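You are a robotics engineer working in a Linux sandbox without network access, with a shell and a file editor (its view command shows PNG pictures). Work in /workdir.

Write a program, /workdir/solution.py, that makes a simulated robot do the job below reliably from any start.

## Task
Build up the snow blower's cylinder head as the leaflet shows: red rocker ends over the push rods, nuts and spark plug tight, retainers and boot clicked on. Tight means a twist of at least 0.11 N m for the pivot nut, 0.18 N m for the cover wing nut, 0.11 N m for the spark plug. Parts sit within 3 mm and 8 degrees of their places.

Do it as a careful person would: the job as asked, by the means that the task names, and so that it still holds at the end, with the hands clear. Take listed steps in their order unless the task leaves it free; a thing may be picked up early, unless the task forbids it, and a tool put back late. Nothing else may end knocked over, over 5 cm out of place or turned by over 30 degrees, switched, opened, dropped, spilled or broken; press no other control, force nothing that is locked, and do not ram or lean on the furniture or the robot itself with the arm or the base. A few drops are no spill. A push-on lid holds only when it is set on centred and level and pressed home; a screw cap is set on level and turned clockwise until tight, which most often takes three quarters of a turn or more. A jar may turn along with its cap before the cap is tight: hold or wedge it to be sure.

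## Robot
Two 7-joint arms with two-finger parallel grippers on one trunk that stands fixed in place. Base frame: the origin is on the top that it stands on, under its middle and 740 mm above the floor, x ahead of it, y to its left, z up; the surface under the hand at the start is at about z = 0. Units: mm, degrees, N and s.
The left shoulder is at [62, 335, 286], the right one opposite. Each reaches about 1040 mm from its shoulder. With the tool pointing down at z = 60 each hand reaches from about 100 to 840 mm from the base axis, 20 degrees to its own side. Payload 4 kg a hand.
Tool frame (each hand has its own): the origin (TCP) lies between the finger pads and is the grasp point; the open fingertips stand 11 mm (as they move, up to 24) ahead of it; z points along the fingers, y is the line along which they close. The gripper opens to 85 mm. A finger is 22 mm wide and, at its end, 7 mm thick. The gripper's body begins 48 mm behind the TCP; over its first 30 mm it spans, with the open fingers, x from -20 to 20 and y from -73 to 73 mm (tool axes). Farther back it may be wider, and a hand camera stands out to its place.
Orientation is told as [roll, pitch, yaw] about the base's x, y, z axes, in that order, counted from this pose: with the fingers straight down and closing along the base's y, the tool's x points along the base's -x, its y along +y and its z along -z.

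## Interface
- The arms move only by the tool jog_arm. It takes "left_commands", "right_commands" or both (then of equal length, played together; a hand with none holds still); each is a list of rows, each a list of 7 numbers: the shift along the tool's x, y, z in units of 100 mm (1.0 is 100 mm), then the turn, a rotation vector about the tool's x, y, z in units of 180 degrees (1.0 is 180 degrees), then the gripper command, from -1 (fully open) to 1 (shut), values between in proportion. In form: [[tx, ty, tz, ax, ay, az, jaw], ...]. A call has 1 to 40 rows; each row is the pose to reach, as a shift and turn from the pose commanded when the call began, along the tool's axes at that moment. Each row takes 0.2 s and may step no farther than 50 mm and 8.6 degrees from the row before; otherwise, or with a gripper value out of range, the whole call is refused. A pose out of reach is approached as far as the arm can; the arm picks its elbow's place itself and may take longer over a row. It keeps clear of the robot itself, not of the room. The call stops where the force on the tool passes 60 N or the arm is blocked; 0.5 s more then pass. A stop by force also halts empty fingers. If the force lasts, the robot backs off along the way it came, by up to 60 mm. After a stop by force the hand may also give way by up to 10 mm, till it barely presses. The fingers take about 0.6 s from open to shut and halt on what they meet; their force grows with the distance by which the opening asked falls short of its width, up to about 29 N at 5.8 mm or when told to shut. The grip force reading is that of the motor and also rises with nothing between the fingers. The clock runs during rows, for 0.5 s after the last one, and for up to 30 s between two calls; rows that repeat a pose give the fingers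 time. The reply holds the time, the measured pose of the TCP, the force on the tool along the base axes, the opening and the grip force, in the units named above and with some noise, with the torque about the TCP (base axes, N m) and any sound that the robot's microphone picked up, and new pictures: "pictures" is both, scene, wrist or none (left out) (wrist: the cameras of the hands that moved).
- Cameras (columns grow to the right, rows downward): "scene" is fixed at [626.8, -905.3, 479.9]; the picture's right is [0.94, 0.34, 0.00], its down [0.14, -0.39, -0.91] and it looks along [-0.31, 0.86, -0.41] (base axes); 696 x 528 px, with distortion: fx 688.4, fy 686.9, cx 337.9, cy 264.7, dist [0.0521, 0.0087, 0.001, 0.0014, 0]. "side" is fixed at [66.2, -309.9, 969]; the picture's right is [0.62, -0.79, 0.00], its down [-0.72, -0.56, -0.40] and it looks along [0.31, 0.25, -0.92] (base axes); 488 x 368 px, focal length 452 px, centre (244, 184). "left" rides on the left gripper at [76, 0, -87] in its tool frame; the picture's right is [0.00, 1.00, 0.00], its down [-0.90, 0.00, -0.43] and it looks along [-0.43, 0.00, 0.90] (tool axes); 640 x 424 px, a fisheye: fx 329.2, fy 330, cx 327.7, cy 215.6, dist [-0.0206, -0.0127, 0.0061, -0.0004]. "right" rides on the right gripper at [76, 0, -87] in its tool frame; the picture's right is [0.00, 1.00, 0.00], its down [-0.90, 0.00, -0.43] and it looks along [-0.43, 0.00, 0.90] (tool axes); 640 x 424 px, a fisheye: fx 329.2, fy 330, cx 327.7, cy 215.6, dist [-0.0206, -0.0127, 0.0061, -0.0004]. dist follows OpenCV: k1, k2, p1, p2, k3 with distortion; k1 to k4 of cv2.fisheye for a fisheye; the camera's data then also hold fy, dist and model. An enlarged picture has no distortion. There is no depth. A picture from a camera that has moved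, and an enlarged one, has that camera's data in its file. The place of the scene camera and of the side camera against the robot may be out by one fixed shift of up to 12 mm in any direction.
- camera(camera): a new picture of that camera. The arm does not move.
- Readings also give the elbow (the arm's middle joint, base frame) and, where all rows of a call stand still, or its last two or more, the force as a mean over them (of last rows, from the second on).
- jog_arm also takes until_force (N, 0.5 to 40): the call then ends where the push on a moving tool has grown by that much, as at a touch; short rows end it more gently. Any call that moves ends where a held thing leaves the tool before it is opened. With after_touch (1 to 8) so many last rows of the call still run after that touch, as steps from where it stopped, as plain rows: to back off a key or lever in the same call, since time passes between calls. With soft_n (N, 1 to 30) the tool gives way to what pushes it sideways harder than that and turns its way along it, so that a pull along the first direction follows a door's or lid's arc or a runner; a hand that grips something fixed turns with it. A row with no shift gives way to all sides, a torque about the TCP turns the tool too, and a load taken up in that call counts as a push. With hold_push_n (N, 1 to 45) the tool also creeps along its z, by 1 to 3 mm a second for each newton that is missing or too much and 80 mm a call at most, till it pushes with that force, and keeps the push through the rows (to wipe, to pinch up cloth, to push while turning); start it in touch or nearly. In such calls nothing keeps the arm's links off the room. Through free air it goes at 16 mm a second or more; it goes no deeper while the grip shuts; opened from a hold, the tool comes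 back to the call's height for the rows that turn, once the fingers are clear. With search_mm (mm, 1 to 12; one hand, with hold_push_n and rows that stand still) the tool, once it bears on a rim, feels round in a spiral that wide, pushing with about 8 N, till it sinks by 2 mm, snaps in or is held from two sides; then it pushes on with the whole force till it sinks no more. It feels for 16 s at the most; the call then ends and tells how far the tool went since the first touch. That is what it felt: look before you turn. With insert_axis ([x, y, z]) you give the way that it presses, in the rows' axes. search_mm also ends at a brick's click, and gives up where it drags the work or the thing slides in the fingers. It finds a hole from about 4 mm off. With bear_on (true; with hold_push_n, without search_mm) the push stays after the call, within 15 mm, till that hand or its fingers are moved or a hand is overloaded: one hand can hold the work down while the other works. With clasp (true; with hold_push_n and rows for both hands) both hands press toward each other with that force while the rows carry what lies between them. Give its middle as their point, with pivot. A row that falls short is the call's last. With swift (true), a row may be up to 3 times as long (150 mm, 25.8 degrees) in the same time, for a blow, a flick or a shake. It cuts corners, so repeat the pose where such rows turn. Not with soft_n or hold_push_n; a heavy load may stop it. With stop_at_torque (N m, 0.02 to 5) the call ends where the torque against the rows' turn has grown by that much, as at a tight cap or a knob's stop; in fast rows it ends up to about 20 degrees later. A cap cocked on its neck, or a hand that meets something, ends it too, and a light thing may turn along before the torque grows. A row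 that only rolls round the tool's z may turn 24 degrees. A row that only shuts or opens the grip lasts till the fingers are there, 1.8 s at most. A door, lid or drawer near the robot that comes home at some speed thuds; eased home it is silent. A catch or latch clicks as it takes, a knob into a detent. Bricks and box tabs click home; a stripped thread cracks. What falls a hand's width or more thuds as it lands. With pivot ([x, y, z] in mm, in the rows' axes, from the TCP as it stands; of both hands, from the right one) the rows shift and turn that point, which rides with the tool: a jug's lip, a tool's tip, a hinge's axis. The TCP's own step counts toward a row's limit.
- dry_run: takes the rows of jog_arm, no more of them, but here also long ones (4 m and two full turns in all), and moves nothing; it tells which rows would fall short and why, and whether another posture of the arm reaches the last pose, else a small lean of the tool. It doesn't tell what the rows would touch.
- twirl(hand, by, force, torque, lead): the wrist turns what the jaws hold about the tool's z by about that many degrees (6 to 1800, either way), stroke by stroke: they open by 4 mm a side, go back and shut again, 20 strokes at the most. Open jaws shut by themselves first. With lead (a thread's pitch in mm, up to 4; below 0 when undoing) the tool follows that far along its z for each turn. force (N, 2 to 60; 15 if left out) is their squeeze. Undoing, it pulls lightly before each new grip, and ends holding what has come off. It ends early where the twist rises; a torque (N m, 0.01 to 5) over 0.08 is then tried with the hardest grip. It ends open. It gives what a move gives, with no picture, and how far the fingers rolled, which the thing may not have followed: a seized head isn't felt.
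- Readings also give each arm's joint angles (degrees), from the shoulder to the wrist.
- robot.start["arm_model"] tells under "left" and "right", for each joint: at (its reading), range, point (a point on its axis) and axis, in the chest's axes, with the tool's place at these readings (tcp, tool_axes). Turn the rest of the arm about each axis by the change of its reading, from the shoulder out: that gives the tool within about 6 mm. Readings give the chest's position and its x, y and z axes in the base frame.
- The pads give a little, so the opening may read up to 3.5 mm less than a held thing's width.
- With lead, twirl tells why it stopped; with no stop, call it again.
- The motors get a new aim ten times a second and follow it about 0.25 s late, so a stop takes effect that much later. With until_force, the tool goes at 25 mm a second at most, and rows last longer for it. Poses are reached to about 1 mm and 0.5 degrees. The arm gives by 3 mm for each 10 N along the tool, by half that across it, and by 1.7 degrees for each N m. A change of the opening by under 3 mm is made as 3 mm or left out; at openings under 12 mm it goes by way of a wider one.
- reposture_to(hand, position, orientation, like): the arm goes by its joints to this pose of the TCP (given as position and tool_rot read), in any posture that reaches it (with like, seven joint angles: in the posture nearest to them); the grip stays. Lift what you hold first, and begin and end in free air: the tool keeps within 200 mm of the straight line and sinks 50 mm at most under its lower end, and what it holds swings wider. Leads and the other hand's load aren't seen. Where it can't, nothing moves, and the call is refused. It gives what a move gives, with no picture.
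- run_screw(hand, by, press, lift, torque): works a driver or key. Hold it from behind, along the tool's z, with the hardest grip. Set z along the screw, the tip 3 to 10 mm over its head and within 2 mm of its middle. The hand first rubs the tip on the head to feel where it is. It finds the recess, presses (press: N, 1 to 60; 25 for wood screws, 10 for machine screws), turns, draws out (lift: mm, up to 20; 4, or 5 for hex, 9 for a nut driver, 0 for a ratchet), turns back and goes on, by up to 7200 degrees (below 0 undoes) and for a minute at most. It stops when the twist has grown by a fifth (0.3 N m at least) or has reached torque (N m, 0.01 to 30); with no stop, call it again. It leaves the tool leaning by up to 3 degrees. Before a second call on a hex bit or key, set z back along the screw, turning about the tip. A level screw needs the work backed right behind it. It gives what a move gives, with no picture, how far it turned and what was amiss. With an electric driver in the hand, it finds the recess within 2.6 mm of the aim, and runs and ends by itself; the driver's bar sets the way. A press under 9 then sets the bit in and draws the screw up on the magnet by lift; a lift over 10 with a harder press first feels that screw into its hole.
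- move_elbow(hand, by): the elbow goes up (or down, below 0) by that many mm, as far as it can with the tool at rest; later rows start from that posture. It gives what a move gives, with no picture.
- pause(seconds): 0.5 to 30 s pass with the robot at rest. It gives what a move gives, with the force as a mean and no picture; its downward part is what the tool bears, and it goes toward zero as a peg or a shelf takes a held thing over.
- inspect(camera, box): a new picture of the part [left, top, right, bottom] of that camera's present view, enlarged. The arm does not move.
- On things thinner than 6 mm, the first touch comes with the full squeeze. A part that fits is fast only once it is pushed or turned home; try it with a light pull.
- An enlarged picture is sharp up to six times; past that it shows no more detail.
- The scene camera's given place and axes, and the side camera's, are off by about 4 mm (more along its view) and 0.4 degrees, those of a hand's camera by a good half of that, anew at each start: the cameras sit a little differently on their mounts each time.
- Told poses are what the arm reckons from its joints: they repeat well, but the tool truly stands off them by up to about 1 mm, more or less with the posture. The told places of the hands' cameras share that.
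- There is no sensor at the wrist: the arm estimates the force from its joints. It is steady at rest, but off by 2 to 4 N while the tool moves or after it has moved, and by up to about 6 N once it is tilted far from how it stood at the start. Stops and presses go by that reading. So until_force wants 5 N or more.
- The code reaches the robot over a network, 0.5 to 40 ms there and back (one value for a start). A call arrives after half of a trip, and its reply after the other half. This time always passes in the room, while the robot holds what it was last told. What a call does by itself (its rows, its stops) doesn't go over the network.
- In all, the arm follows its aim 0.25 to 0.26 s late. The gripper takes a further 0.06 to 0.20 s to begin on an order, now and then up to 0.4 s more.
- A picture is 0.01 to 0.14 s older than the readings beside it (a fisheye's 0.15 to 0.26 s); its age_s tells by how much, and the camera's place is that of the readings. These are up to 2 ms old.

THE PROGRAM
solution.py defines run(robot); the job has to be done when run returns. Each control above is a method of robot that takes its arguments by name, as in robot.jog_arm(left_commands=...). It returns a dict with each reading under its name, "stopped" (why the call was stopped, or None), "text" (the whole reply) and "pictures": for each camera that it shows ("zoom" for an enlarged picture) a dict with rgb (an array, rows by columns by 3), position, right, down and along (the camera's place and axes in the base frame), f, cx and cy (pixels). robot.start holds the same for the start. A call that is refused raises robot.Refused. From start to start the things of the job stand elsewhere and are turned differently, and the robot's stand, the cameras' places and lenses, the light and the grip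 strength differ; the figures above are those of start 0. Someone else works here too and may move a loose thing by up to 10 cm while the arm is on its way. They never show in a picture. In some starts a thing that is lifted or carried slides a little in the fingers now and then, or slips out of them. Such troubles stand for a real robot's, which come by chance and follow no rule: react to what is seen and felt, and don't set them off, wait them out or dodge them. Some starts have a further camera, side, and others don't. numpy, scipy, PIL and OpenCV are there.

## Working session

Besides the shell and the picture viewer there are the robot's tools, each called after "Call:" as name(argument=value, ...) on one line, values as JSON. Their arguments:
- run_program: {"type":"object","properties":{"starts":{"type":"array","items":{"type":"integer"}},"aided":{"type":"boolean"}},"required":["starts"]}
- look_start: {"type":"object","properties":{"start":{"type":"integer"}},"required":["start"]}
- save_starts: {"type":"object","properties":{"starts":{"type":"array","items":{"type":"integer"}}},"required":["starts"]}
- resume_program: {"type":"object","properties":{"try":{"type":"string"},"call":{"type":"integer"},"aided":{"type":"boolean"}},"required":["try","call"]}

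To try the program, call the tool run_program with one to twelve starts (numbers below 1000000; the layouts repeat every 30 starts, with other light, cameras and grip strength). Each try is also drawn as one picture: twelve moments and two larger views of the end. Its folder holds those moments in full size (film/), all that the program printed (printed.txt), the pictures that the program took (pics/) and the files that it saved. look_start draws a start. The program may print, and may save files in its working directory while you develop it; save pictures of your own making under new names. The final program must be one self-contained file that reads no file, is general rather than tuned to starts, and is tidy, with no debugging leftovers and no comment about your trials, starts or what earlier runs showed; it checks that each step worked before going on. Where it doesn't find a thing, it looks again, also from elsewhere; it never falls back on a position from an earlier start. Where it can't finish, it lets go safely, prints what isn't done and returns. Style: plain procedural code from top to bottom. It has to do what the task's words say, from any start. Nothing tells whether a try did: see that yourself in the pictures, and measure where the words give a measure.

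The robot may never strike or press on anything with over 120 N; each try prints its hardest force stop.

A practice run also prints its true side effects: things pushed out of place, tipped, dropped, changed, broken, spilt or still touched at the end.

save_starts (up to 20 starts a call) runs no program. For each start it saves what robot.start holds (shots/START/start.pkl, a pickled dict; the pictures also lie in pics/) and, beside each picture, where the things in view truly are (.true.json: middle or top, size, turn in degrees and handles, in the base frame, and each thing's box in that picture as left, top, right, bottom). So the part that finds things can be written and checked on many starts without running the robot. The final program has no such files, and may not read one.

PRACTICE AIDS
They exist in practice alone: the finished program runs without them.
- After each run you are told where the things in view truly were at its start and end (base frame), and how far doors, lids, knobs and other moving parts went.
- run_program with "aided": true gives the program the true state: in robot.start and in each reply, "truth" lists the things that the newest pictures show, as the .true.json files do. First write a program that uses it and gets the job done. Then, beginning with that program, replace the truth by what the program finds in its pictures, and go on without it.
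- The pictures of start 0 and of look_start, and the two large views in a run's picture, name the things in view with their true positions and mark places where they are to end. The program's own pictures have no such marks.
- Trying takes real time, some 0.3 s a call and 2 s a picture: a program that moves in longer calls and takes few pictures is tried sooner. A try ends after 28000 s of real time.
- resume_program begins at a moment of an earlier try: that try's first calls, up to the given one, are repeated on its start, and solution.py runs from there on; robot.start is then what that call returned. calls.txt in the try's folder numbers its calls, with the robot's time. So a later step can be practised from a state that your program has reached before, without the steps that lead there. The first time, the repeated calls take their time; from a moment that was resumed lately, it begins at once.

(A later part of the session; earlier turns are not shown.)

View /workdir/tmp/m.png

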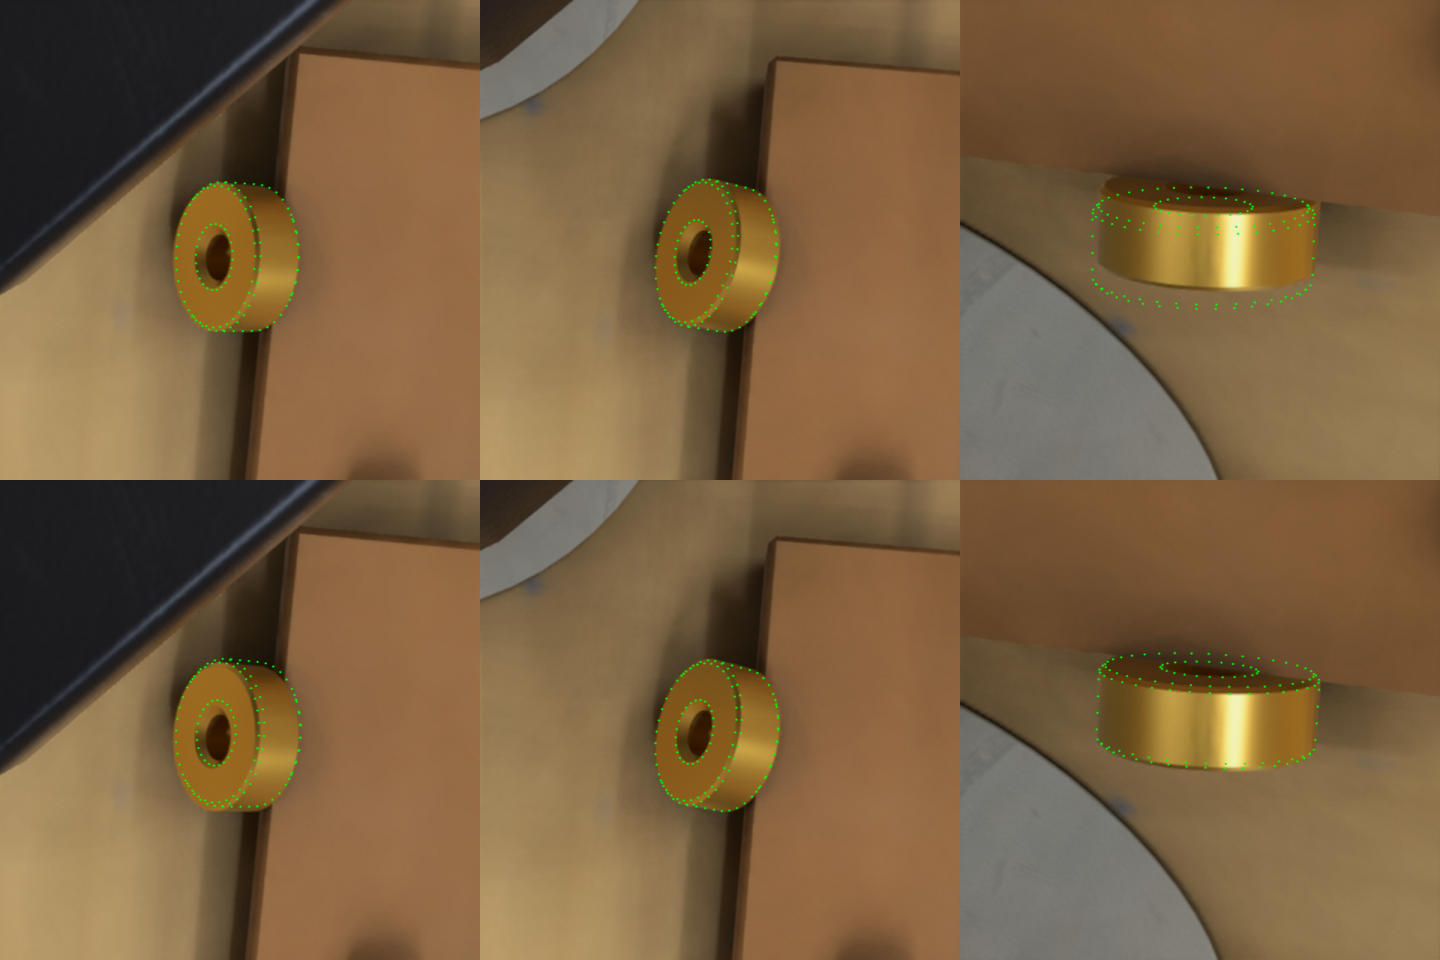

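```bash
cd /workdir; ls; wc -l src/*.py; cat dev/mk.sh; cat src/10_geometry.py src/20_models.py src/30_arms.py
```

```text
__pycache__
dev
pics
runs
shots
solution.py
src
src_019
src_022
src_023
start0
tmp
   182 src/10_geometry.py
   112 src/20_models.py
   416 src/30_arms.py
   119 src/40_cameras.py
   114 src/50_fitting.py
   232 src/55_finding.py
   262 src/57_survey.py
   302 src/60_planning.py
   211 src/70_handling.py
   398 src/75_assembly.py
    21 src/79_run.py
  2369 total
#!/bin/bash
# mk.sh exp.py [checkpoint.pkl]
cd /workdir
cat src/[1-7]*.py dev/rec.py $1 > solution.py
if [ -n "$2" ]; then python3 - "$2" >> solution.py <<'P'
import sys,base64,zlib,pickle
b=open(sys.argv[1],'rb').read(); print('CP=%r'%base64.b64encode(zlib.compress(b))); print('call',pickle.loads(b)[2],file=sys.stderr)
P
fi
python3 -m py_compile solution.py
import cv2
import numpy as np
from scipy.spatial import ConvexHull, cKDTree
from scipy.spatial.transform import Rotation

# --------------------------------------------------------------------------------------
# Geometry. Units are mm and degrees; a pose is a 4x4 matrix.
# --------------------------------------------------------------------------------------

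X, Y, Z = np.eye(3)
FLIP = np.diag([1.0, -1.0, -1.0, 1.0])


def unit(v):
    v = np.asarray(v, float)
    return v / (np.linalg.norm(v, axis=-1, keepdims=True) + 1e-12)


def norm(v):
    return float(np.linalg.norm(v))


def angle(a, b):
    return float(np.degrees(np.arccos(np.clip(unit(a) @ unit(b), -1, 1))))


def wrap(degrees):
    return (degrees + 180) % 360 - 180


def turn(rotvec):
    return cv2.Rodrigues(np.radians(np.asarray(rotvec, float)))[0]


def rotvec_of(R):
    return np.degrees(Rotation.from_matrix(R[:3, :3]).as_rotvec())


def turn_between(a, b):
    axis = np.cross(a, b)
    if norm(axis) < 1e-9:
        axis = np.cross(a, X if abs(a[0]) < 0.9 else Y)
    return turn(unit(axis) * angle(a, b))


def pose(R=None, p=(0, 0, 0)):
    T = np.eye(4)
    if R is not None:
        T[:3, :3] = R[:3, :3]
    T[:3, 3] = p
    return T


def upright(x, y, z, yaw):
    return pose(turn(Z * yaw), (x, y, z))


def yaw_of(T):
    return float(np.degrees(np.arctan2(T[1, 0], T[0, 0])))


def levelled(T):
    return upright(T[0, 3], T[1, 3], 0, yaw_of(T))


def inv(T):
    return pose(T[:3, :3].T, -T[:3, :3].T @ T[:3, 3])


def apply(T, points):
    return np.asarray(points, float) @ T[:3, :3].T + T[:3, 3]


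def shifted(T, by):
    return pose(T, T[:3, 3] + by)


def nudged(T, step):
    """The pose after a shift step[:3] and a turn step[3:] about its own origin."""
    return pose(turn(step[3:]) @ T[:3, :3], T[:3, 3] + step[:3])


def step_between(A, B):
    return np.r_[B[:3, 3] - A[:3, 3], rotvec_of(B[:3, :3] @ A[:3, :3].T)]


# --------------------------------------------------------------------------------------
# Shapes are unions of convex solids, with sample points on their edges and faces.
# --------------------------------------------------------------------------------------


def solid(points, colour, traced=True):
    """The convex hull of the points. Only a traced solid's edges are sought in pictures."""
    points = np.asarray(points, float)
    hull = ConvexHull(points)
    normals = hull.equations[:, :3]
    face, corner = np.nonzero((hull.neighbors > np.arange(len(normals))[:, None])
                              & ((normals[:, None] * normals[hull.neighbors]).sum(axis=2) < 0.99999))
    edges = np.stack([points[hull.simplices[face, corner - 1]], points[hull.simplices[face, corner - 2]],
                      normals[face], normals[hull.neighbors[face, corner]]], axis=1)
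    return {"corners": points[hull.vertices], "middle": points.mean(axis=0), "faces": points[hull.simplices], "edges": edges,
            "planes": np.unique(hull.equations.round(6), axis=0), "colour": colour, "traced": traced}


def block(xs, ys, zs, colour, traced=True):
    return solid([(x, y, z) for x in xs for y in ys for z in zs], colour, traced)


def lathe(profile, colour, at=(0, 0), sides=36, phase=0, traced=True):
    """A convex solid of revolution about z; the profile lists (radius, height)."""
    a = np.radians(phase + np.arange(sides) * 360 / sides)
    return solid([(at[0] + r * np.cos(t), at[1] + r * np.sin(t), z) for r, z in profile for t in a], colour, traced)


def post(radius, z0, z1, colour, at=(0, 0), **more):
    return lathe([(radius, z0), (radius, z1)], colour, at, **more)


def inside(body, points, depth):
    within = ((points > body["corners"].min(axis=0)) & (points < body["corners"].max(axis=0))).all(axis=1)
    within[within] = (points[within] @ body["planes"][:, :3].T + body["planes"][:, 3]).max(axis=1) < -depth
    return within


def face_points(body, spacing):
    """Points spread over the faces, in strips along each triangle's longest side."""
    found = []
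    for corners in body["faces"]:
        sides = np.linalg.norm(corners - corners[[1, 2, 0]], axis=1)
        a, b, c = np.roll(corners, -sides.argmax(), axis=0)
        u = np.linspace(0, 1, int(sides.max() / spacing * 1.3) + 2)[:, None, None]
        v = np.linspace(0, 1, int(sides.min() / spacing * 1.3) + 2)[None, :, None]
        tip, near, far = (a, b, c) if sides.argmin() == (sides.argmax() + 1) % 3 else (b, a, c)
        found.append((tip + u * (near - tip + v * (far - near))).reshape(-1, 3))
    points = np.concatenate(found)
    return points[np.unique(np.round(points / spacing) @ [1, 1e3, 1e6], return_index=True)[1]]


def shape(solids, holes=(), trace_step=1.5, cloud_step=2.5):
    """Holes are (x, y, z, radius, side): round mouths that open along side * z."""
    rows = [np.zeros((0, 14))]
    for body in solids:
        if body["traced"]:
            length = np.linalg.norm(body["edges"][:, 1] - body["edges"][:, 0], axis=1)
            count = np.maximum(1, np.round(length / trace_step)).astype(int)
            a, b, n1, n2 = np.repeat(body["edges"], count, axis=0).transpose(1, 0, 2)
            share = np.concatenate([(np.arange(n) + 0.5) / n for n in count])[:, None]
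            rows.append(np.c_[a + share * (b - a), unit(b - a), n1, n2, np.repeat(np.minimum(1, length / trace_step), count),
                              np.zeros(len(a))])
    for x, y, z, radius, side in holes:
        for t in np.linspace(0, 2 * np.pi, 24, endpoint=False):
            c, s = np.cos(t), np.sin(t)
            rows.append([[x + radius * c, y + radius * s, z, -s, c, 0, 0, 0, side, 0, 0, side, 1, 1]])
    rows = np.concatenate(rows)
    cloud = np.concatenate([face_points(body, cloud_step) for body in solids])
    for body in solids:
        rows = rows[~inside(body, rows[:, :3], 0.05)]
        cloud = cloud[~inside(body, cloud, 0.05)]
    corners = np.concatenate([body["corners"] for body in solids])
    return {"solids": solids, "holes": holes, "points": rows[:, :3], "along": rows[:, 3:6], "n1": rows[:, 6:9],
            "n2": rows[:, 9:12], "weight": rows[:, 12],
            "sharp": ((rows[:, 6:9] * rows[:, 9:12]).sum(1) < 0.8) | (rows[:, 13] > 0),
            "cloud": np.concatenate([cloud, corners]), "corners": corners,
            "radius": np.linalg.norm(corners, axis=1).max()}


def hidden_by(solids, points, eye):
    """Which of the points the solids hide from the eye (all in the solids' frame)."""
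    hidden = np.zeros(len(points), bool)
    sight = unit(points - eye)
    for body in solids:
        middle = body["middle"]
        reach = np.linalg.norm(body["corners"] - middle, axis=1).max()
        near = np.flatnonzero(~hidden & (norm(middle - eye) ** 2 - (sight @ (middle - eye)) ** 2 < reach ** 2))
        if len(near):
            normals, offsets = body["planes"][:, :3], body["planes"][:, 3] + 0.08
            a, b = points[near] @ normals.T + offsets, normals @ eye + offsets
            t = a / np.where(np.abs(a - b) < 1e-9, 1e-9, a - b)
            enter = np.where(a > 0, np.where(b < 0, t, 2), 0).max(axis=1)
            leave = np.where((a <= 0) & (b > 0), t, 1).min(axis=1)
            hidden[near] = enter < leave
    return hidden


# --------------------------------------------------------------------------------------
# The things of the job. A part's origin is its middle, and its z points up once it is fitted.
# --------------------------------------------------------------------------------------

DECK = 52.0
VALVES_X = (0.0, -48.0)
VALVE_Y, ROD_Y = -30.0, 30.0
CENTRE_STUD = (-24.0, 0.0)
PLUG_HOLE = (66.0, 0.0)
STEM_TOP, SEAT, STUD_TOP, CENTRE_STUD_TOP, BOSS_TOP = 86.0, 86.9, 109.1, 144.4, 56.0


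def head_shape():
    solids = [block((-100, 100), (-75, 75), (0, 18.3), "pine"),
              block((-84, 84), (-57, 57), (18.3, DECK), "deck"),
              block((-83.8, 83.8), (-60.7, 60.7), (46.5, 48.4), "deck"),
              block((-83, 83), (-60, 60), (22, 47), "deck", False),
              post(11.5, DECK, BOSS_TOP, "deck", PLUG_HOLE),
              lathe([(3, DECK), (3, CENTRE_STUD_TOP - 1.2), (1.8, CENTRE_STUD_TOP)], "steel", CENTRE_STUD, 24)]
    holes = [(*PLUG_HOLE, BOSS_TOP, 7.2, 1)]
    for side in (-1, 1):
        solids += [post(7.4, DECK, 57.2, "dark", (70, 42 * side), sides=6, phase=30),
                   block((-70.5, 22.5), (46.6 * side, 48.5 * side), (DECK, 57.3), "deck"),
                   block((-24 + 44.6 * side, -24 + 46.5 * side), (-46.6, 46.6), (DECK, 57.3), "deck")]
    for x in VALVES_X:
        solids += [lathe([(6.7, DECK), (6.7, 59.6), (3.1, 62.2)], "brass", (x, VALVE_Y), 24),
                   lathe([(2.95, DECK), (2.95, STEM_TOP - 1), (2, STEM_TOP)], "steel", (x, VALVE_Y), 24),
                   lathe([(2.95, SEAT), (2.95, STUD_TOP - 1), (2, STUD_TOP)], "dark", (x, 0), 24),
                   block((x - 10.5, x + 10.5), (-6.65, 6.65), (DECK, SEAT), "deck"),
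                   block((x - 10.5, x - 8.7), (-6.65, 6.65), (SEAT, 92.1), "deck"),
                   block((x + 8.7, x + 10.5), (-6.65, 6.65), (SEAT, 92.1), "deck")]
        holes.append((x, ROD_Y, DECK, 3.5, 1))
    return shape(solids, holes, 2.5, 3)


def bore(radius, z0, z1):
    return [(0, 0, z0, radius, -1), (0, 0, z1, radius, 1)]


def drum(radius, half, chamfer, colour):
    return lathe([(radius - chamfer, -half), (radius, chamfer - half), (radius, half - chamfer), (radius - chamfer, half)], colour)


def make_shapes():
    wing = ((6, -7.9), (6, -1.1), (13.9, 9.1), (18.7, 8.2), (18.7, 0.7), (13, -5.9))
    wings = [solid([(side * x, y, z) for x, z in wing for y in (-2, 2)], "steel") for side in (-1, 1)]
    nose = solid([(x, y, z) for x in (-5, 5)
                  for y, z in ((-11.9, -6.5), (-11.9, 4.4), (-29.1, 0.4), (-36, -2.5), (-36, -6.5))], "dark")
    tail = solid([(side * (6 - cut), y, z) for side in (-1, 1) for cut, z in ((1.5, -6.5), (0, -5), (0, 0), (1.5, 1.55))
                  for y in (11.9, 36 - cut)], "dark")
    ribs = [block((-38, 38), (y - 1.2, y + 1.2), (26.3, 27.6), "orange") for y in (-42, -34, -26, 26, 34, 42)]
    return {
        "head": head_shape(),
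        "spring": shape([post(10.05, -10.5, 10.5, "dark")], bore(7.35, -10.5, 10.5)),
        "retainer": shape([drum(10.95, 3.9, 0.55, "gold")], bore(4.85, -3.9, 3.9)),
        "rod": shape([lathe([(1.5, -33.2), (3, -31.7), (3, 31.7), (1.5, 33.2)], "steel", sides=24)]),
        "rocker": shape([block((-6.85, 6.85), (-11.9, 11.9), (-6.5, 4.45), "dark"), tail, nose,
                         post(4.65, 1.55, 6, "red", (0, 30), sides=6, phase=30)], bore(3.7, -6.5, 4.45)),
        "nut": shape([post(8.25, -6.3, 6.3, "steel")], [(0, 0, -6.3, 4.3, -1), (0, 0, 6.3, 3.4, 1)]),
        "plug": shape([lathe([(5.3, -29.8), (6.75, -28.35), (6.75, -16.8)], "dark"),
                       post(11.5, -16.8, -5.9, "steel", sides=6, phase=30), lathe([(6, -5.9), (6, 20.7), (4.5, 22.2)], "white"),
                       lathe([(3, 22.2), (3, 29.2), (2.4, 29.8)], "steel", sides=24)]),
        "cover": shape([block((-50.9, 50.9), (-52.9, 52.9), (-39.3, 26.3), "orange"), post(14.8, 26.3, 39.3, "orange"), *ribs],
                       [(0, 0, 39.3, 3.75, 1)], 3, 4),
        "wing nut": shape([post(8, -9.1, 1.1, "steel"), *wings], bore(3.4, -9.1, 1.1)),
        "boot": shape([lathe([(10, -20), (10, 16.9), (7, 20)], "dark")], [(0, 0, -20, 6.85, -1)]),
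        "small board": shape([block((-99.7, 99.7), (-84.7, 84.7), (0, 11.7), "board"),
                              *[post(10.5, 11.7, 31.6, "pine", (x, 60)) for x in (-80, 80)],
                              *[post(5.6, 11.7, 19.8, "pine", (x, -62.4)) for x in (-27, 27)]], (), 3, 3),
        "large board": shape([block((-109.7, 109.7), (-84.7, 84.7), (0, 11.7), "board"),
                              post(14.2, 11.7, 23, "pine", (-68.5, 60)), post(4.5, 11.7, 20.7, "pine", (-68.5, 0))], (), 3, 3),
        "leaflet": shape([solid([(x, y + t, z) for x in (-210, 210) for y, z in ((0, 0), (140, 264)) for t in (0, 4)],
                                "paper")], (), 8, 10),
        "trunk": shape([post(52, 0, 45, "robot", traced=False), post(48, 45, 64, "robot", traced=False),
                        post(34, 64, 86, "robot", traced=False), block((-115, 70), (-28, 28), (84, 105), "robot", False),
                        solid([(x + 18 * np.cos(t), 18 * np.sin(t), z) for x, z in ((0, 105), (-110, 750))
                               for t in np.arange(12) * np.pi / 6], "robot", False)], (), 3, 5),
        "arm base": shape([post(58, 0, 345, "robot", sides=16, traced=False)], (), 3, 8),
    }


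SHAPES = make_shapes()


def fingertip(gap):
    """How far the fingertips stand ahead of the TCP at this opening."""
    return float(np.sqrt(57.5 ** 2 - (gap / 2 - 5.7) ** 2) - 33)


def finger_solids(narrow, wide):
    """The room that the fingers take up between two openings."""
    solids = []
    inner, outer, tip, back = narrow / 2, wide / 2, fingertip(narrow), fingertip(wide)
    for side in (-1, 1):
        for section in ([(11, inner, tip), (11, outer + 7.5, tip), (11, inner, back - 42), (11, outer + 7.5, back - 42)],
                        [(8, outer + 6, tip - 3), (8, outer + 13, tip - 3), (13.5, outer + 6, back - 40),
                         (13.5, outer + 27, back - 40)],
                        [(19.5, inner, tip - 41.5), (19.5, outer + 14, tip - 41.5), (19.5, outer + 33, tip - 46),
                         (19.5, max(63, outer + 33), -58), (19.5, 70, -98), (19.5, 5, -98)]):
            solids.append(solid([(s * x, side * y, z) for x, y, z in section for s in (-1, 1)], "robot", False))
    return solids


PALM = [block((-20, 20), (-36, 36), (-80, -52), "robot", False),
        lathe([(30, -78), (39, -95), (39, -140)], "robot", sides=12, traced=False),
        solid([(x, y, z) for x, z in ((35, -122), (60, -98), (88, -88), (101, -116), (40, -142)) for y in (-16, 16)],
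              "robot", False),
        block((-68, -35), (-16, 16), (-136, -87), "robot", False),
        block((0, 76), (-49, 49), (-182, -140), "robot", False),
        post(49, -360, -140, "robot", sides=12, traced=False)]


# --------------------------------------------------------------------------------------
# What is known during a run
# --------------------------------------------------------------------------------------
< truncated lines 336-424 >
...in(hand, joints):
    """The tool's pose at these joint angles, and for each joint its axis and a point on it."""
    model = state["arm model"][hand]
    T, axes, points = pose(None, state["reading"]["chest position"]), [], []
    for joint, at, axis, point in zip(joints, model["at"], model["axis"], model["point"]):
        axes.append(T[:3, :3] @ axis)
        points.append(apply(T, point))
        R = turn(np.array(axis) * (joint - at))
        T = T @ pose(R, point - R @ point)
    return T @ pose(np.transpose(model["tool_axes"]), model["tcp"]), np.array(axes), np.array(points)


def best_posture(hand, T):
    """The joint angles for this tool pose with the elbow as high as it goes."""
    side = 1 if hand == "right" else -1
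    elbow, wrist = arm_line(hand, T[:3, 3], T[:3, 2])
    heading = np.degrees(np.arctan2(*(wrist - shoulder(hand))[1::-1]))
    lean = np.degrees(np.arctan2(*((elbow - shoulder(hand)) @ turn(Z * heading))[::2]))
    bend = angle(elbow - shoulder(hand), wrist - elbow)
    R = turn(Y * -(lean + bend)) @ turn(Z * -heading) @ T[:3, :3]
    twist = np.degrees(np.arctan2(R[1, 2], R[0, 2]))
    pitch = angle(R[:, 2], Z)
    roll = yaw_of(turn(Y * -pitch) @ turn(Z * -twist) @ R) - 180
    return np.array([side * heading, lean, 0, bend, -side * twist, pitch, -side * wrap(roll)])


def postures_along(hand, path):
    """The joint angles now and after each row. The arm moves its joints as little as it can, so its elbow drifts."""
    postures = [np.array(state["reading"][hand + "_joint angles"], float)]
    for T in path:
        here, axes, points = joint_chain(hand, postures[-1])
        slopes = np.c_[np.radians(np.cross(axes, here[:3, 3] - points)), axes].T
        postures.append(postures[-1] + np.linalg.pinv(slopes) @ step_between(here, T))
    return postures


def elbow_room(hand, joints):
    return BACK_WALL - 50 - apply(inv(state["bench"]), joint_chain(hand, joints)[2][3])[1]


def is_strained(hand, joints):
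    """Whether the elbow has drifted far or toward the wall, or the shoulder has wound up."""
    T, _, points = joint_chain(hand, joints)
    drift = norm(points[3] - arm_line(hand, T[:3, 3], T[:3, 2])[0])
    return drift > (35 if elbow_room(hand, joints) < 40 else 110) or max(abs(joints[0]), abs(joints[2])) > 140


def hull_of(solids):
    return {"planes": np.concatenate([body["planes"] for body in solids]).astype(np.float32),
            "starts": np.cumsum([0] + [len(body["planes"]) for body in solids[:-1]]),
            "corners": np.concatenate([body["corners"] for body in solids])}


PALM_HULL = hull_of(PALM)
FINGER_HULLS = {}


def finger_hull(narrow, wide):
    key = (round(narrow), round(wide))
    if key not in FINGER_HULLS:
        FINGER_HULLS[key] = hull_of(finger_solids(*key))
    return FINGER_HULLS[key]


def hull_distance(hull, points):
    """A lower bound of the distance from the points to the hull, in its own frame (30 at most)."""
    near = points[((points > hull["corners"].min(axis=0) - 30) & (points < hull["corners"].max(axis=0) + 30)).all(axis=1)]
    if not len(near):
        return 30.0
    heights = hull["planes"][:, :3] @ near.T.astype(np.float32) + hull["planes"][:, 3:]
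    return min(30.0, min(float(part.max(axis=0).min()) for part in np.split(heights, hull["starts"][1:])))


def obstacles(but=(), around=None, radius=420):
    cloud = np.concatenate([apply(thing["pose"], SHAPES[thing["kind"]]["cloud"])
                            for name, thing in things.items() if name not in but])
    return cloud if around is None else cloud[np.linalg.norm(cloud - around, axis=1) < radius]


def finger_clearance(T, narrow, wide, cloud):
    hull = finger_hull(narrow, wide)
    return min(apply(T, hull["corners"])[:, 2].min(), hull_distance(hull, apply(inv(T), cloud)))


def palm_clearance(T, cloud):
    return min(apply(T, PALM_HULL["corners"])[:, 2].min(), hull_distance(PALM_HULL, apply(inv(T), cloud)))


def room_round(T, gap, load, cloud):
    """The clearance of the hand and of a load that hangs this far below the TCP."""
    return min(palm_clearance(T, cloud), finger_clearance(T, gap, gap, cloud),
               finger_clearance(shifted(T, -Z * load), gap, gap, cloud))


def arm_points(hand, T):
    elbow, wrist = arm_line(hand, T[:3, 3], T[:3, 2])
    return np.concatenate([np.linspace(shoulder(hand), elbow, 5)[2:], np.linspace(elbow, wrist, 6),
                           np.linspace(wrist, T[:3, 3] - 50 * T[:3, 2], 5)])


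def wall_clearance(hand, T):
    if "bench" not in state:
        return 100.0
    to_bench = inv(state["bench"])
    corners = np.concatenate([PALM_HULL["corners"], finger_hull(OPEN, OPEN)["corners"]])
    return BACK_WALL - max(apply(to_bench, arm_points(hand, T))[:, 1].max() + 60, apply(to_bench @ T, corners)[:, 1].max())


def arm_clearance(hand, T):
    """How far the arm's links stay from the back wall, the trunk's pole and the other arm."""
    pole = np.linspace((0, 0, 105), (-110, 0, 750), 14)
    links = arm_points(hand, T)[:-2, None]
    return min(wall_clearance(hand, T), np.linalg.norm(links - pole, axis=2).min() - 72,
               np.linalg.norm(links - state["idle"][other(hand)], axis=2).min() - 120)


def note_idle(hand):
    """Notes where this arm stands while the other one works."""
    state["idle"][hand] = np.concatenate([np.linspace(shoulder(hand), state["reading"][hand + "_elbow"], 8),
                                          arm_points(hand, tool_pose(hand))[3:]])


def pose_is_free(hand, T, cloud, gap=OPEN, margin=12):
    return (arm_clearance(hand, T) > 0 and palm_clearance(T, cloud) > margin
            and finger_clearance(T, gap, gap, cloud) > margin)


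def among(T, poses, shift, twist):
    return any(norm(T[:3, 3] - A[:3, 3]) < shift and norm(step_between(T, A)[3:]) < twist for A in poses)


# --------------------------------------------------------------------------------------
# Moving
# --------------------------------------------------------------------------------------

CRUISE = 185    # the height at which a hand and its load clear everything on the bench
ROLL_STEP = 12  # the roll a row that the last joint can follow by itself


def jaw_of(hand):
    return float(np.clip(1 - 2 * state["opening"][hand] / OPEN, -1, 1))


def rows_for(hand, path):
    to_tool = inv(tool_pose(hand))
    return [[*map(float, np.r_[(to_tool @ T)[:3, 3] / 100, rotvec_of(to_tool @ T) / 180]), jaw_of(hand)] for T in path]


def follow(hand, path, **options):
    """Runs through the poses, one a row. Tells whether the hand got to the end."""
    size = 25 if len(path) > 36 else 36
    for first in range(0, len(path), size):
        part = path[first:first + size]
        part = straight(tool_pose(hand), part[0], 48)[:-1] + part
        reply = control("jog_arm", **{hand + "_commands": rows_for(hand, part)}, **options)
        short = norm(tool_pose(hand)[:3, 3] - part[-1][:3, 3]) > 10 or "out of reach" in reply["text"]
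        if reply["stopped"] or short:
            return False
    return True


def straight(A, B, stride=45.0):
    step = step_between(A, B)
    n = int(max(1, np.ceil(norm(step[:3]) / stride), np.ceil(norm(step[3:]) / 8.2)))
    return [nudged(A, step * (i + 1) / n) for i in range(n)]


def glide(hand, T, stride=45.0, rest=0, **options):
    return follow(hand, straight(tool_pose(hand), T, stride) + [T] * rest, **options)


def set_opening(hand, gap):
    state["opening"][hand] = gap
    follow(hand, [tool_pose(hand)])


def sweep(hand, A, B, via=()):
    """Poses from A to B through the points via, with the wrist rolling the way that its joint allows."""
    roll_a, roll_b = roll_of(hand, A), roll_of(hand, B)
    if abs(roll_a) > 120:
        last_joint = state["reading"][hand + "_joint angles"][6] * (1 if hand == "right" else -1)
        roll_a = last_joint + wrap(roll_a - last_joint)
    knots = np.array([A[:3, 3], *via, B[:3, 3]])
    marks = np.r_[0, np.cumsum(np.linalg.norm(np.diff(knots, axis=0), axis=1) + 1e-3)]
    n = int(max(1, marks[-1] / 43, abs(roll_b - roll_a) / ROLL_STEP))
    while True:
        path = [rolled(hand, np.array([np.interp(t * marks[-1], marks, knots[:, i]) for i in range(3)]),
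                       unit((1 - t) * A[:3, 2] + t * B[:3, 2]), (1 - t) * roll_a + t * roll_b)
                for t in np.linspace(0, 1, n + 1)]
        steps = np.array([step_between(a, b) for a, b in zip(path, path[1:])])
        excess = max(np.linalg.norm(steps[:, :3], axis=1).max() / 45, np.linalg.norm(steps[:, 3:], axis=1).max() / 7.8)
        if excess <= 1 or n > 150:
            return path[1:] if excess <= 1 else []
        n = max(n + 1, int(n * min(excess, 1.5)))


def crossing(hand, start, goal, load):
    """The freest way over the things on the bench, and its margin. The load hangs that far below the TCP."""
    cloud = obstacles(but=[state["held"][hand]])[::3]
    gap = max(state["opening"][hand], finger_gap(hand))
    outward = unit(((start[:3, 3] + goal[:3, 3]) / 2 - shoulder(hand)) * [1, 1, 0])
    ends = min(10, reach_margin(hand, start), reach_margin(hand, goal))
    walls = min(5, arm_clearance(hand, start), arm_clearance(hand, goal))
    best, best_margin = [], -np.inf
    for height in (0, CRUISE + load, CRUISE + load + 60):
        A, B = [T if T[2, 3] >= height else shifted(T, Z * (height - T[2, 3])) for T in (start, goal)]
        for bulge in (0, 80, 160):
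            across = sweep(hand, A, B, [(A[:3, 3] + B[:3, 3]) / 2 + outward * bulge] if bulge else ())
            margin = min([min(reach_margin(hand, T) - ends + 8, arm_clearance(hand, T) - walls + 3,
                              3 * (norm(T[:3, 3] - WRIST * T[:3, 2] - shoulder(hand)) - FOLDED),
                              room_round(T, gap, load, cloud) - 15) for T in across], default=-np.inf)
            if margin > best_margin:
                best_margin = margin
                best = (straight(start, A) if A is not start else []) + across + (straight(B, goal) if B is not goal else [])
            if margin >= 0:
                return best, margin
    return best, best_margin


def route(hand, goal, load):
    """A free way to the goal, if need be by way of a place high in front of the arm."""
    start = tool_pose(hand)
    path, margin = crossing(hand, start, goal, load)
    for yaw in range(-75, 76, 25) if margin < -4 else ():
        hub = rolled(hand, shoulder(hand) + 380 * turn(Z * yaw) @ X + 20 * Z, -Z, roll_of(hand, goal) / 2)
        if arm_clearance(hand, hub) > 0 and margin < -4:
            (there, first), (on, second) = crossing(hand, start, hub, load), crossing(hand, hub, goal, load)
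            if min(first, second) > margin:
                path, margin = there + on, min(first, second)
    if margin < -12:
        raise Trouble("there is no free way for the %s hand" % hand)
    return path


def can_straighten(hand, joints, load):
    """Whether the arm can go from these joint angles to its best posture, with the tool swinging freely meanwhile."""
    T = joint_chain(hand, joints)[0]
    goal = best_posture(hand, T)
    if np.abs(goal - joints)[:3].max() < 12 or np.abs(goal).max() > 170:
        return False
    cloud = obstacles([state["held"][hand]], T[:3, 3])[::3]
    gap = max(state["opening"][hand], finger_gap(hand))
    for between in np.linspace(joints, goal, 10)[1:-1]:
        A = joint_chain(hand, between)[0]
        if (norm(A[:3, 3] - T[:3, 3]) > 120 or A[2, 3] < T[2, 3] - 35 or room_round(A, gap, load, cloud) < 14
                or elbow_room(hand, between) < min(0, elbow_room(hand, joints)) or wall_clearance(hand, A) < -5):
            return False
    return True


def arrive(hand, path):
    if not follow(hand, path + path[-1:]):
        raise Trouble("the %s hand was stopped on its way" % hand)


def drive(hand, path, load=0):
    """Follows a long path, with halts to straighten the arm's posture before it gets strained."""
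    for _ in range(4):
        postures = postures_along(hand, path)
        first = next((row for row, joints in enumerate(postures) if is_strained(hand, joints)), None)
        rows = [] if first is None else [*range(first - 1, -1, -1), *range(first, len(postures))]
        halt = next((row for row in rows if can_straighten(hand, postures[row], load)), None)
        if halt is None:
            break
        arrive(hand, path[:halt])
        T, path = tool_pose(hand), path[halt:]
        log("straighten", hand, postures[halt].round())
        try:
            control("reposture_to", hand=hand, position=T[:3, 3].tolist(), like=best_posture(hand, T).tolist(),
                    orientation=Rotation.from_matrix(T[:3, :3] @ DOWN).as_euler("xyz", degrees=True).tolist())
        except state["robot"].Refused:
            control("move_elbow", hand=hand, by=300)
    arrive(hand, path)


def travel(hand, goal, load=0, opening=None):
    """Takes the hand to the goal by a free way. The fingers narrow to the opening as it sets out, or widen at the goal."""
    path = route(hand, goal, load)
    if opening is not None:
        state["opening"][hand] = min(opening, state["opening"][hand])
    drive(hand, path + [goal], load)
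    if opening is not None and opening > state["opening"][hand]:
        set_opening(hand, opening)


def ready_pose(hand):
    """A pose high over the bench, close to the arm's own base and clear of the wall."""
    cloud = obstacles()[::5]
    poses = [rolled(hand, shoulder(hand) + 330 * turn(Z * yaw) @ X + 40 * Z, -Z, 0) for yaw in range(-25, -85, -8)]
    return max(poses, key=lambda T: min(wall_clearance(hand, T), finger_clearance(T, OPEN, OPEN, cloud), 25))


def park(hand):
    """Raises the arm out of the other one's way."""
    if not state["parked"][hand]:
        ready = ready_pose(hand)
        travel(hand, ready)
        away = state["bench"][:3, 0] if hand == "right" else unit((ready[:3, 3] - shoulder(hand)) * [1, 1, 0])
        drive(hand, sweep(hand, tool_pose(hand), rolled(hand, shoulder(hand) + 500 * away + 610 * Z, away, 0)))
        state["parked"][hand] = True
        note_idle(hand)


def activate(hand):
    park(other(hand))
    if state["parked"][hand]:
        drive(hand, sweep(hand, tool_pose(hand), ready_pose(hand)))
        state["parked"][hand] = False
    state["hand"] = hand


def begin(robot):
    state.clear()
    things.clear()
    state.update(robot=robot, reading=robot.start, opening={hand: OPEN for hand in HANDS},
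                 held={hand: None for hand in HANDS}, parked={hand: False for hand in HANDS},
                 lens=robot.start["pictures"], mount={hand: np.zeros(6) for hand in HANDS}, hand="right", idle={},
                 clicked=False, lost={}, shunned=[])
    state["arm model"] = robot.start["arm_model"]
    things["trunk"] = {"kind": "trunk", "pose": np.eye(4)}
    for hand in HANDS:
        note_idle(hand)
        things[hand + " base"] = {"kind": "arm base", "pose": pose(None, shoulder(hand) * [1, 1, 0])}
```

```bash
cd /workdir; cat src/40_cameras.py src/50_fitting.py
```

```text
# --------------------------------------------------------------------------------------
# Pictures. A view is an enlarged, undistorted picture of a hand camera with that camera's pose.
# --------------------------------------------------------------------------------------

CAMERA = pose(np.column_stack([Y, unit([-0.9026, 0, -0.4305]), unit([-0.4305, 0, 0.9026])]), (76, 0, -87))
PROBES = np.array([(0, 0, 0), (9, 0, 0), (-9, 0, 0), (0, 9, 0), (0, -9, 0)])


def mount(hand):
    """The camera's pose on the hand, with the correction found by calibration."""
    return CAMERA @ nudged(np.eye(4), state["mount"][hand])


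def fisheye_pixels(hand, rays):
    lens = state["lens"][hand]
    off_axis = np.hypot(rays[:, 0], rays[:, 1]) + 1e-9
    theta = np.arctan2(off_axis, rays[:, 2])
    bent = theta * np.polyval([*lens["dist"][::-1], 1], theta ** 2)
    return rays[:, :2] * (bent / off_axis)[:, None] * (lens["f"], lens["fy"]) + (lens["cx"], lens["cy"])


def snap(hand, target, radius):
    """A view of the ball of this radius round the target."""
    middle = apply(inv(tool_pose(hand) @ mount(hand)), target)
    u, v = fisheye_pixels(hand, middle[None])[0]
    half = max(36, state["lens"][hand]["f"] * np.arctan(radius / norm(middle)))
    height, width = state["lens"][hand]["rgb"].shape[:2]
    u, v = np.clip(u, 0, width), np.clip(v, 0, height)
    box = [int(max(0, u - half)), int(max(0, v - half)), int(min(width, u + half)), int(min(height, v + half))]
    picture = control("inspect", camera=hand, box=box)["pictures"]["zoom"]
    return make_view(picture, hand, tool_pose(hand), finger_gap(hand))


def make_view(picture, hand, tool, gap):
    return aligned({"hand": hand, "tool": tool, "gap": gap, "f": picture["f"], "rgb": picture["rgb"],
                    "centre": np.array([picture["cx"], picture["cy"]]),
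                    "smooth": cv2.GaussianBlur(picture["rgb"].astype(np.float32), (0, 0), 0.8)})


def aligned(view, slack=np.zeros(6)):
    """The view with its camera's pose as the latest calibration has it."""
    return {**view, "pose": view["tool"] @ mount(view["hand"]) @ nudged(np.eye(4), slack)}


def pixels(view, points):
    local = apply(inv(view["pose"]), points)
    return local[..., :2] / np.maximum(local[..., 2:], 1) * view["f"] + view["centre"]


def eye_of(view):
    return view["pose"][:3, 3]


def sight_is_clear(eye, target, but=()):
    for name, thing in things.items():
        if name not in but and thing["kind"] in ("head", "cover", "trunk", "leaflet", "arm base"):
            to_thing = inv(thing["pose"])
            if hidden_by(SHAPES[thing["kind"]]["solids"], apply(to_thing, target + PROBES), apply(to_thing, eye)).any():
                return False
    return True


def viewpoints(hand, target, distance, leans, but):
    """Free tool poses from which the camera sees the target a little above its picture's middle."""
    cloud = obstacles(but=[state["held"][hand]], around=target, radius=distance + 300)[::3]
    sight = CAMERA[:3, :3] @ unit([0, -0.14, 1])
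    found = []
    for lean in leans:
        for yaw in range(0, 360, 20):
            R = turn(Z * yaw) @ turn(Y * lean) @ DOWN
            eye = target - distance * R @ sight
            T = pose(R, eye - R @ CAMERA[:3, 3])
            before_trunk = min(T[0, 3], T[0, 3] - WRIST * T[0, 2]) > 30
            if (before_trunk and reach_margin(hand, T) > 8 and pose_is_free(hand, T, cloud, margin=18)
                    and sight_is_clear(eye, target, but) and not among(T, state["shunned"], 40, 25)):
                found.append(T)
    return found


def effort(hand, T):
    """About how many seconds the hand needs to get there."""
    now = tool_pose(hand)
    return max(norm(T[:3, 3] - now[:3, 3]) / 220, abs(roll_of(hand, T) - roll_of(hand, now)) / 42)


def sight_from(T, target):
    return target - apply(T, CAMERA[:3, 3])


def pick_viewpoints(hand, target, candidates, count, apart, seen_from=()):
    """Viewpoints that are near at hand and whose lines of sight lie about this many degrees apart."""
    chosen, sights = [], [target - eye for eye in seen_from]
    while candidates and len(chosen) < count:
        best = min(candidates, key=lambda T: effort(hand, T)
                   + 0.5 * sum(max(0, apart - angle(sight_from(T, target), s)) for s in sights))
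        candidates = [T for T in candidates if T is not best]
        chosen.append(best)
        sights.append(sight_from(best, target))
    return chosen


def look_at(hand, target, radius, distance, count=2, but=(), seen_from=()):
    """Views of the ball round the target from up to this many sides."""
    candidates = viewpoints(hand, target, distance, (-12, 0, 14, 28) if distance < 350 else (0, 14, 28, 40), but)
    chosen = pick_viewpoints(hand, target, candidates, count, 38 if distance < 350 else 25, seen_from)
    chosen.sort(key=lambda T: roll_of(hand, T))
    if chosen and effort(hand, chosen[-1]) < effort(hand, chosen[0]):
        chosen.reverse()
    views = []
    for T in chosen:
        try:
            travel(hand, T, opening=OPEN)
            views.append(snap(hand, target, radius))
        except Trouble as error:
            log("SHUNNED", error, T[:3, 3])
            state["shunned"].append(T)
    return views


# --------------------------------------------------------------------------------------
# Fitting a shape's edges to the edges in views
# --------------------------------------------------------------------------------------


def outline(form, T, view, covers=()):
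    """Indices of the shape's edge points that the view shows. Covers are (solids, pose) that may hide them."""
    eye = apply(inv(T), eye_of(view))
    first, second = [((eye - form["points"]) * form[side]).sum(axis=1) > 0 for side in ("n1", "n2")]
    shown = np.flatnonzero((first != second) | (first & form["sharp"]))
    at = pixels(view, apply(T, form["points"][shown]))
    shown = shown[((at > 3) & (at < np.array(view["rgb"].shape[1::-1]) - 4)).all(axis=1)]
    for solids, place in [(form["solids"], T), *covers]:
        to_cover = inv(place)
        shown = shown[~hidden_by(solids, apply(to_cover @ T, form["points"][shown]), apply(to_cover, eye_of(view)))]
    return shown


def edge_evidence(form, T, view, reach, covers=()):
    """For each shown edge point, the strength and offset of the picture's edges across it."""
    shown = outline(form, T, view, covers)
    points = apply(T, form["points"][shown])
    at = pixels(view, points)
    along = unit(pixels(view, points + 0.01 * form["along"][shown] @ T[:3, :3].T) - at)
    across = along[:, ::-1] * (-1, 1)
    steps = np.arange(-reach - 2, reach + 3)
    profile = np.zeros((len(shown), len(steps), 3), np.float32)
    for aside in (-2, 0, 2) if len(shown) else ():
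        probes = (at + aside * along)[:, None] + steps[:, None] * across[:, None]
        profile += cv2.remap(view["smooth"], probes.astype(np.float32), None, cv2.INTER_LINEAR,
                             borderMode=cv2.BORDER_REPLICATE) / 3
    slope = np.linalg.norm(profile[:, 2:] - profile[:, :-2], axis=2) / (profile.mean(axis=(1, 2))[:, None] + 20)
    before, here, after = slope[:, :-2], slope[:, 1:-1], slope[:, 2:]
    return {"points": points, "across": across, "weight": form["weight"][shown], "shown": shown,
            "strength": np.where((here > before) & (here >= after), here ** 2 / (here ** 2 + 0.12 ** 2), 0),
            "offset": steps[2:-2] + np.clip(0.5 * (before - after) / np.minimum(before - 2 * here + after, -1e-9), -0.5, 0.5)}


def edge_motion(view, evidence):
    """How the edge points move across their edges per mm that they move in the camera's axes, and their places."""
    local = apply(inv(view["pose"]), evidence["points"])
    across = evidence["across"]
    return np.c_[across, -(across * local[:, :2]).sum(axis=1) / local[:, 2]] * view["f"] / local[:, 2:], local


def pose_slopes(view, evidence, origin):
    slopes = edge_motion(view, evidence)[0] @ view["pose"][:3, :3].T
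    return np.c_[slopes, np.radians(np.cross(evidence["points"] - origin, slopes))]


def camera_slopes(view, evidence):
    slopes, local = edge_motion(view, evidence)
    return np.c_[-slopes, -np.radians(np.cross(local, slopes))]


def settle(slopes, evidence, reach, firmness, pull):
    """The step that lays the edge points on the picture's edges, with the prior (firmness, pull)."""
    strength, offset, weight = [np.concatenate([e[key] for e in evidence]) for key in ("strength", "offset", "weight")]
    step = np.zeros(slopes.shape[1])
    for width in np.geomspace(reach / 2, max(0.8, reach / 8), 8):
        match = strength * np.exp(-0.5 * ((offset - (slopes @ step)[:, None]) / width) ** 2)
        total = match.sum(axis=1) + 1e-9
        trust = 0.2 * weight * total / (total + 0.25) / width ** 2
        step = np.linalg.solve(slopes.T @ (slopes * trust[:, None]) + firmness,
                               slopes.T @ (trust * (match * offset).sum(axis=1) / total) + firmness @ pull)
    return step


def firmness_of(spread, axes=np.eye(3)):
    """The prior for a pose that may be off by this spread of shift and turn along the axes."""
    both = np.kron(np.eye(2), axes[:3, :3])
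    return both @ np.diag(np.array(spread, float) ** -2) @ both.T


def refine(form, T, views, firmness, reaches=(16, 8, 4), covers=(), guess=None):
    """Moves the pose until the shape's edges lie on the edges in the views."""
    guess = T if guess is None else guess
    for reach in reaches:
        evidence = [edge_evidence(form, T, view, reach, covers) for view in views]
        slopes = np.concatenate([pose_slopes(view, e, T[:3, 3]) for view, e in zip(views, evidence)])
        T = nudged(T, settle(slopes, evidence, reach, firmness, step_between(T, guess)))
    return T


def edge_match(form, T, views, covers=(), width=1.5):
    """The share of the shape's shown edges that the views confirm."""
    confirmed = total = 0
    for view in views:
        e = edge_evidence(form, T, view, int(3 * width), covers)
        confirmed += e["weight"] @ (e["strength"] * np.exp(-0.5 * (e["offset"] / width) ** 2)).max(axis=1)
        total += e["weight"].sum()
    return float(confirmed / (total + 3))


def calibrate(hand, T, views, covers=()):
    """Finds the error of the hand camera's mount from views of the head. Gives the head's pose."""
    guess, slack = T, np.zeros((len(views), 6))
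    firmness = np.diag(np.r_[10, 10, 0.1, 0.03, 0.03, 5, 1.8, 1.8, 3.5, 0.2, 0.2, 0.2,
                             np.tile([0.25] * 3 + [0.04] * 3, len(views))] ** -2)
    for reach in (16, 10, 6, 4, 16, 10, 6, 4, 4):
        posed = [aligned(view, extra) for view, extra in zip(views, slack)]
        evidence = [edge_evidence(SHAPES["head"], T, view, reach, covers) for view in posed]
        rows = []
        for i, (view, e) in enumerate(zip(posed, evidence)):
            own = camera_slopes(view, e)
            rows.append(np.c_[pose_slopes(view, e, T[:3, 3]), own, np.kron(np.eye(len(views))[i], own)])
        step = settle(np.concatenate(rows), evidence, reach, firmness,
                      np.r_[step_between(T, guess), -state["mount"][hand], -slack.ravel()])
        T = nudged(T, step[:6])
        state["mount"][hand] = state["mount"][hand] + step[6:12]
        slack += step[12:].reshape(-1, 6)
    return levelled(T)
```

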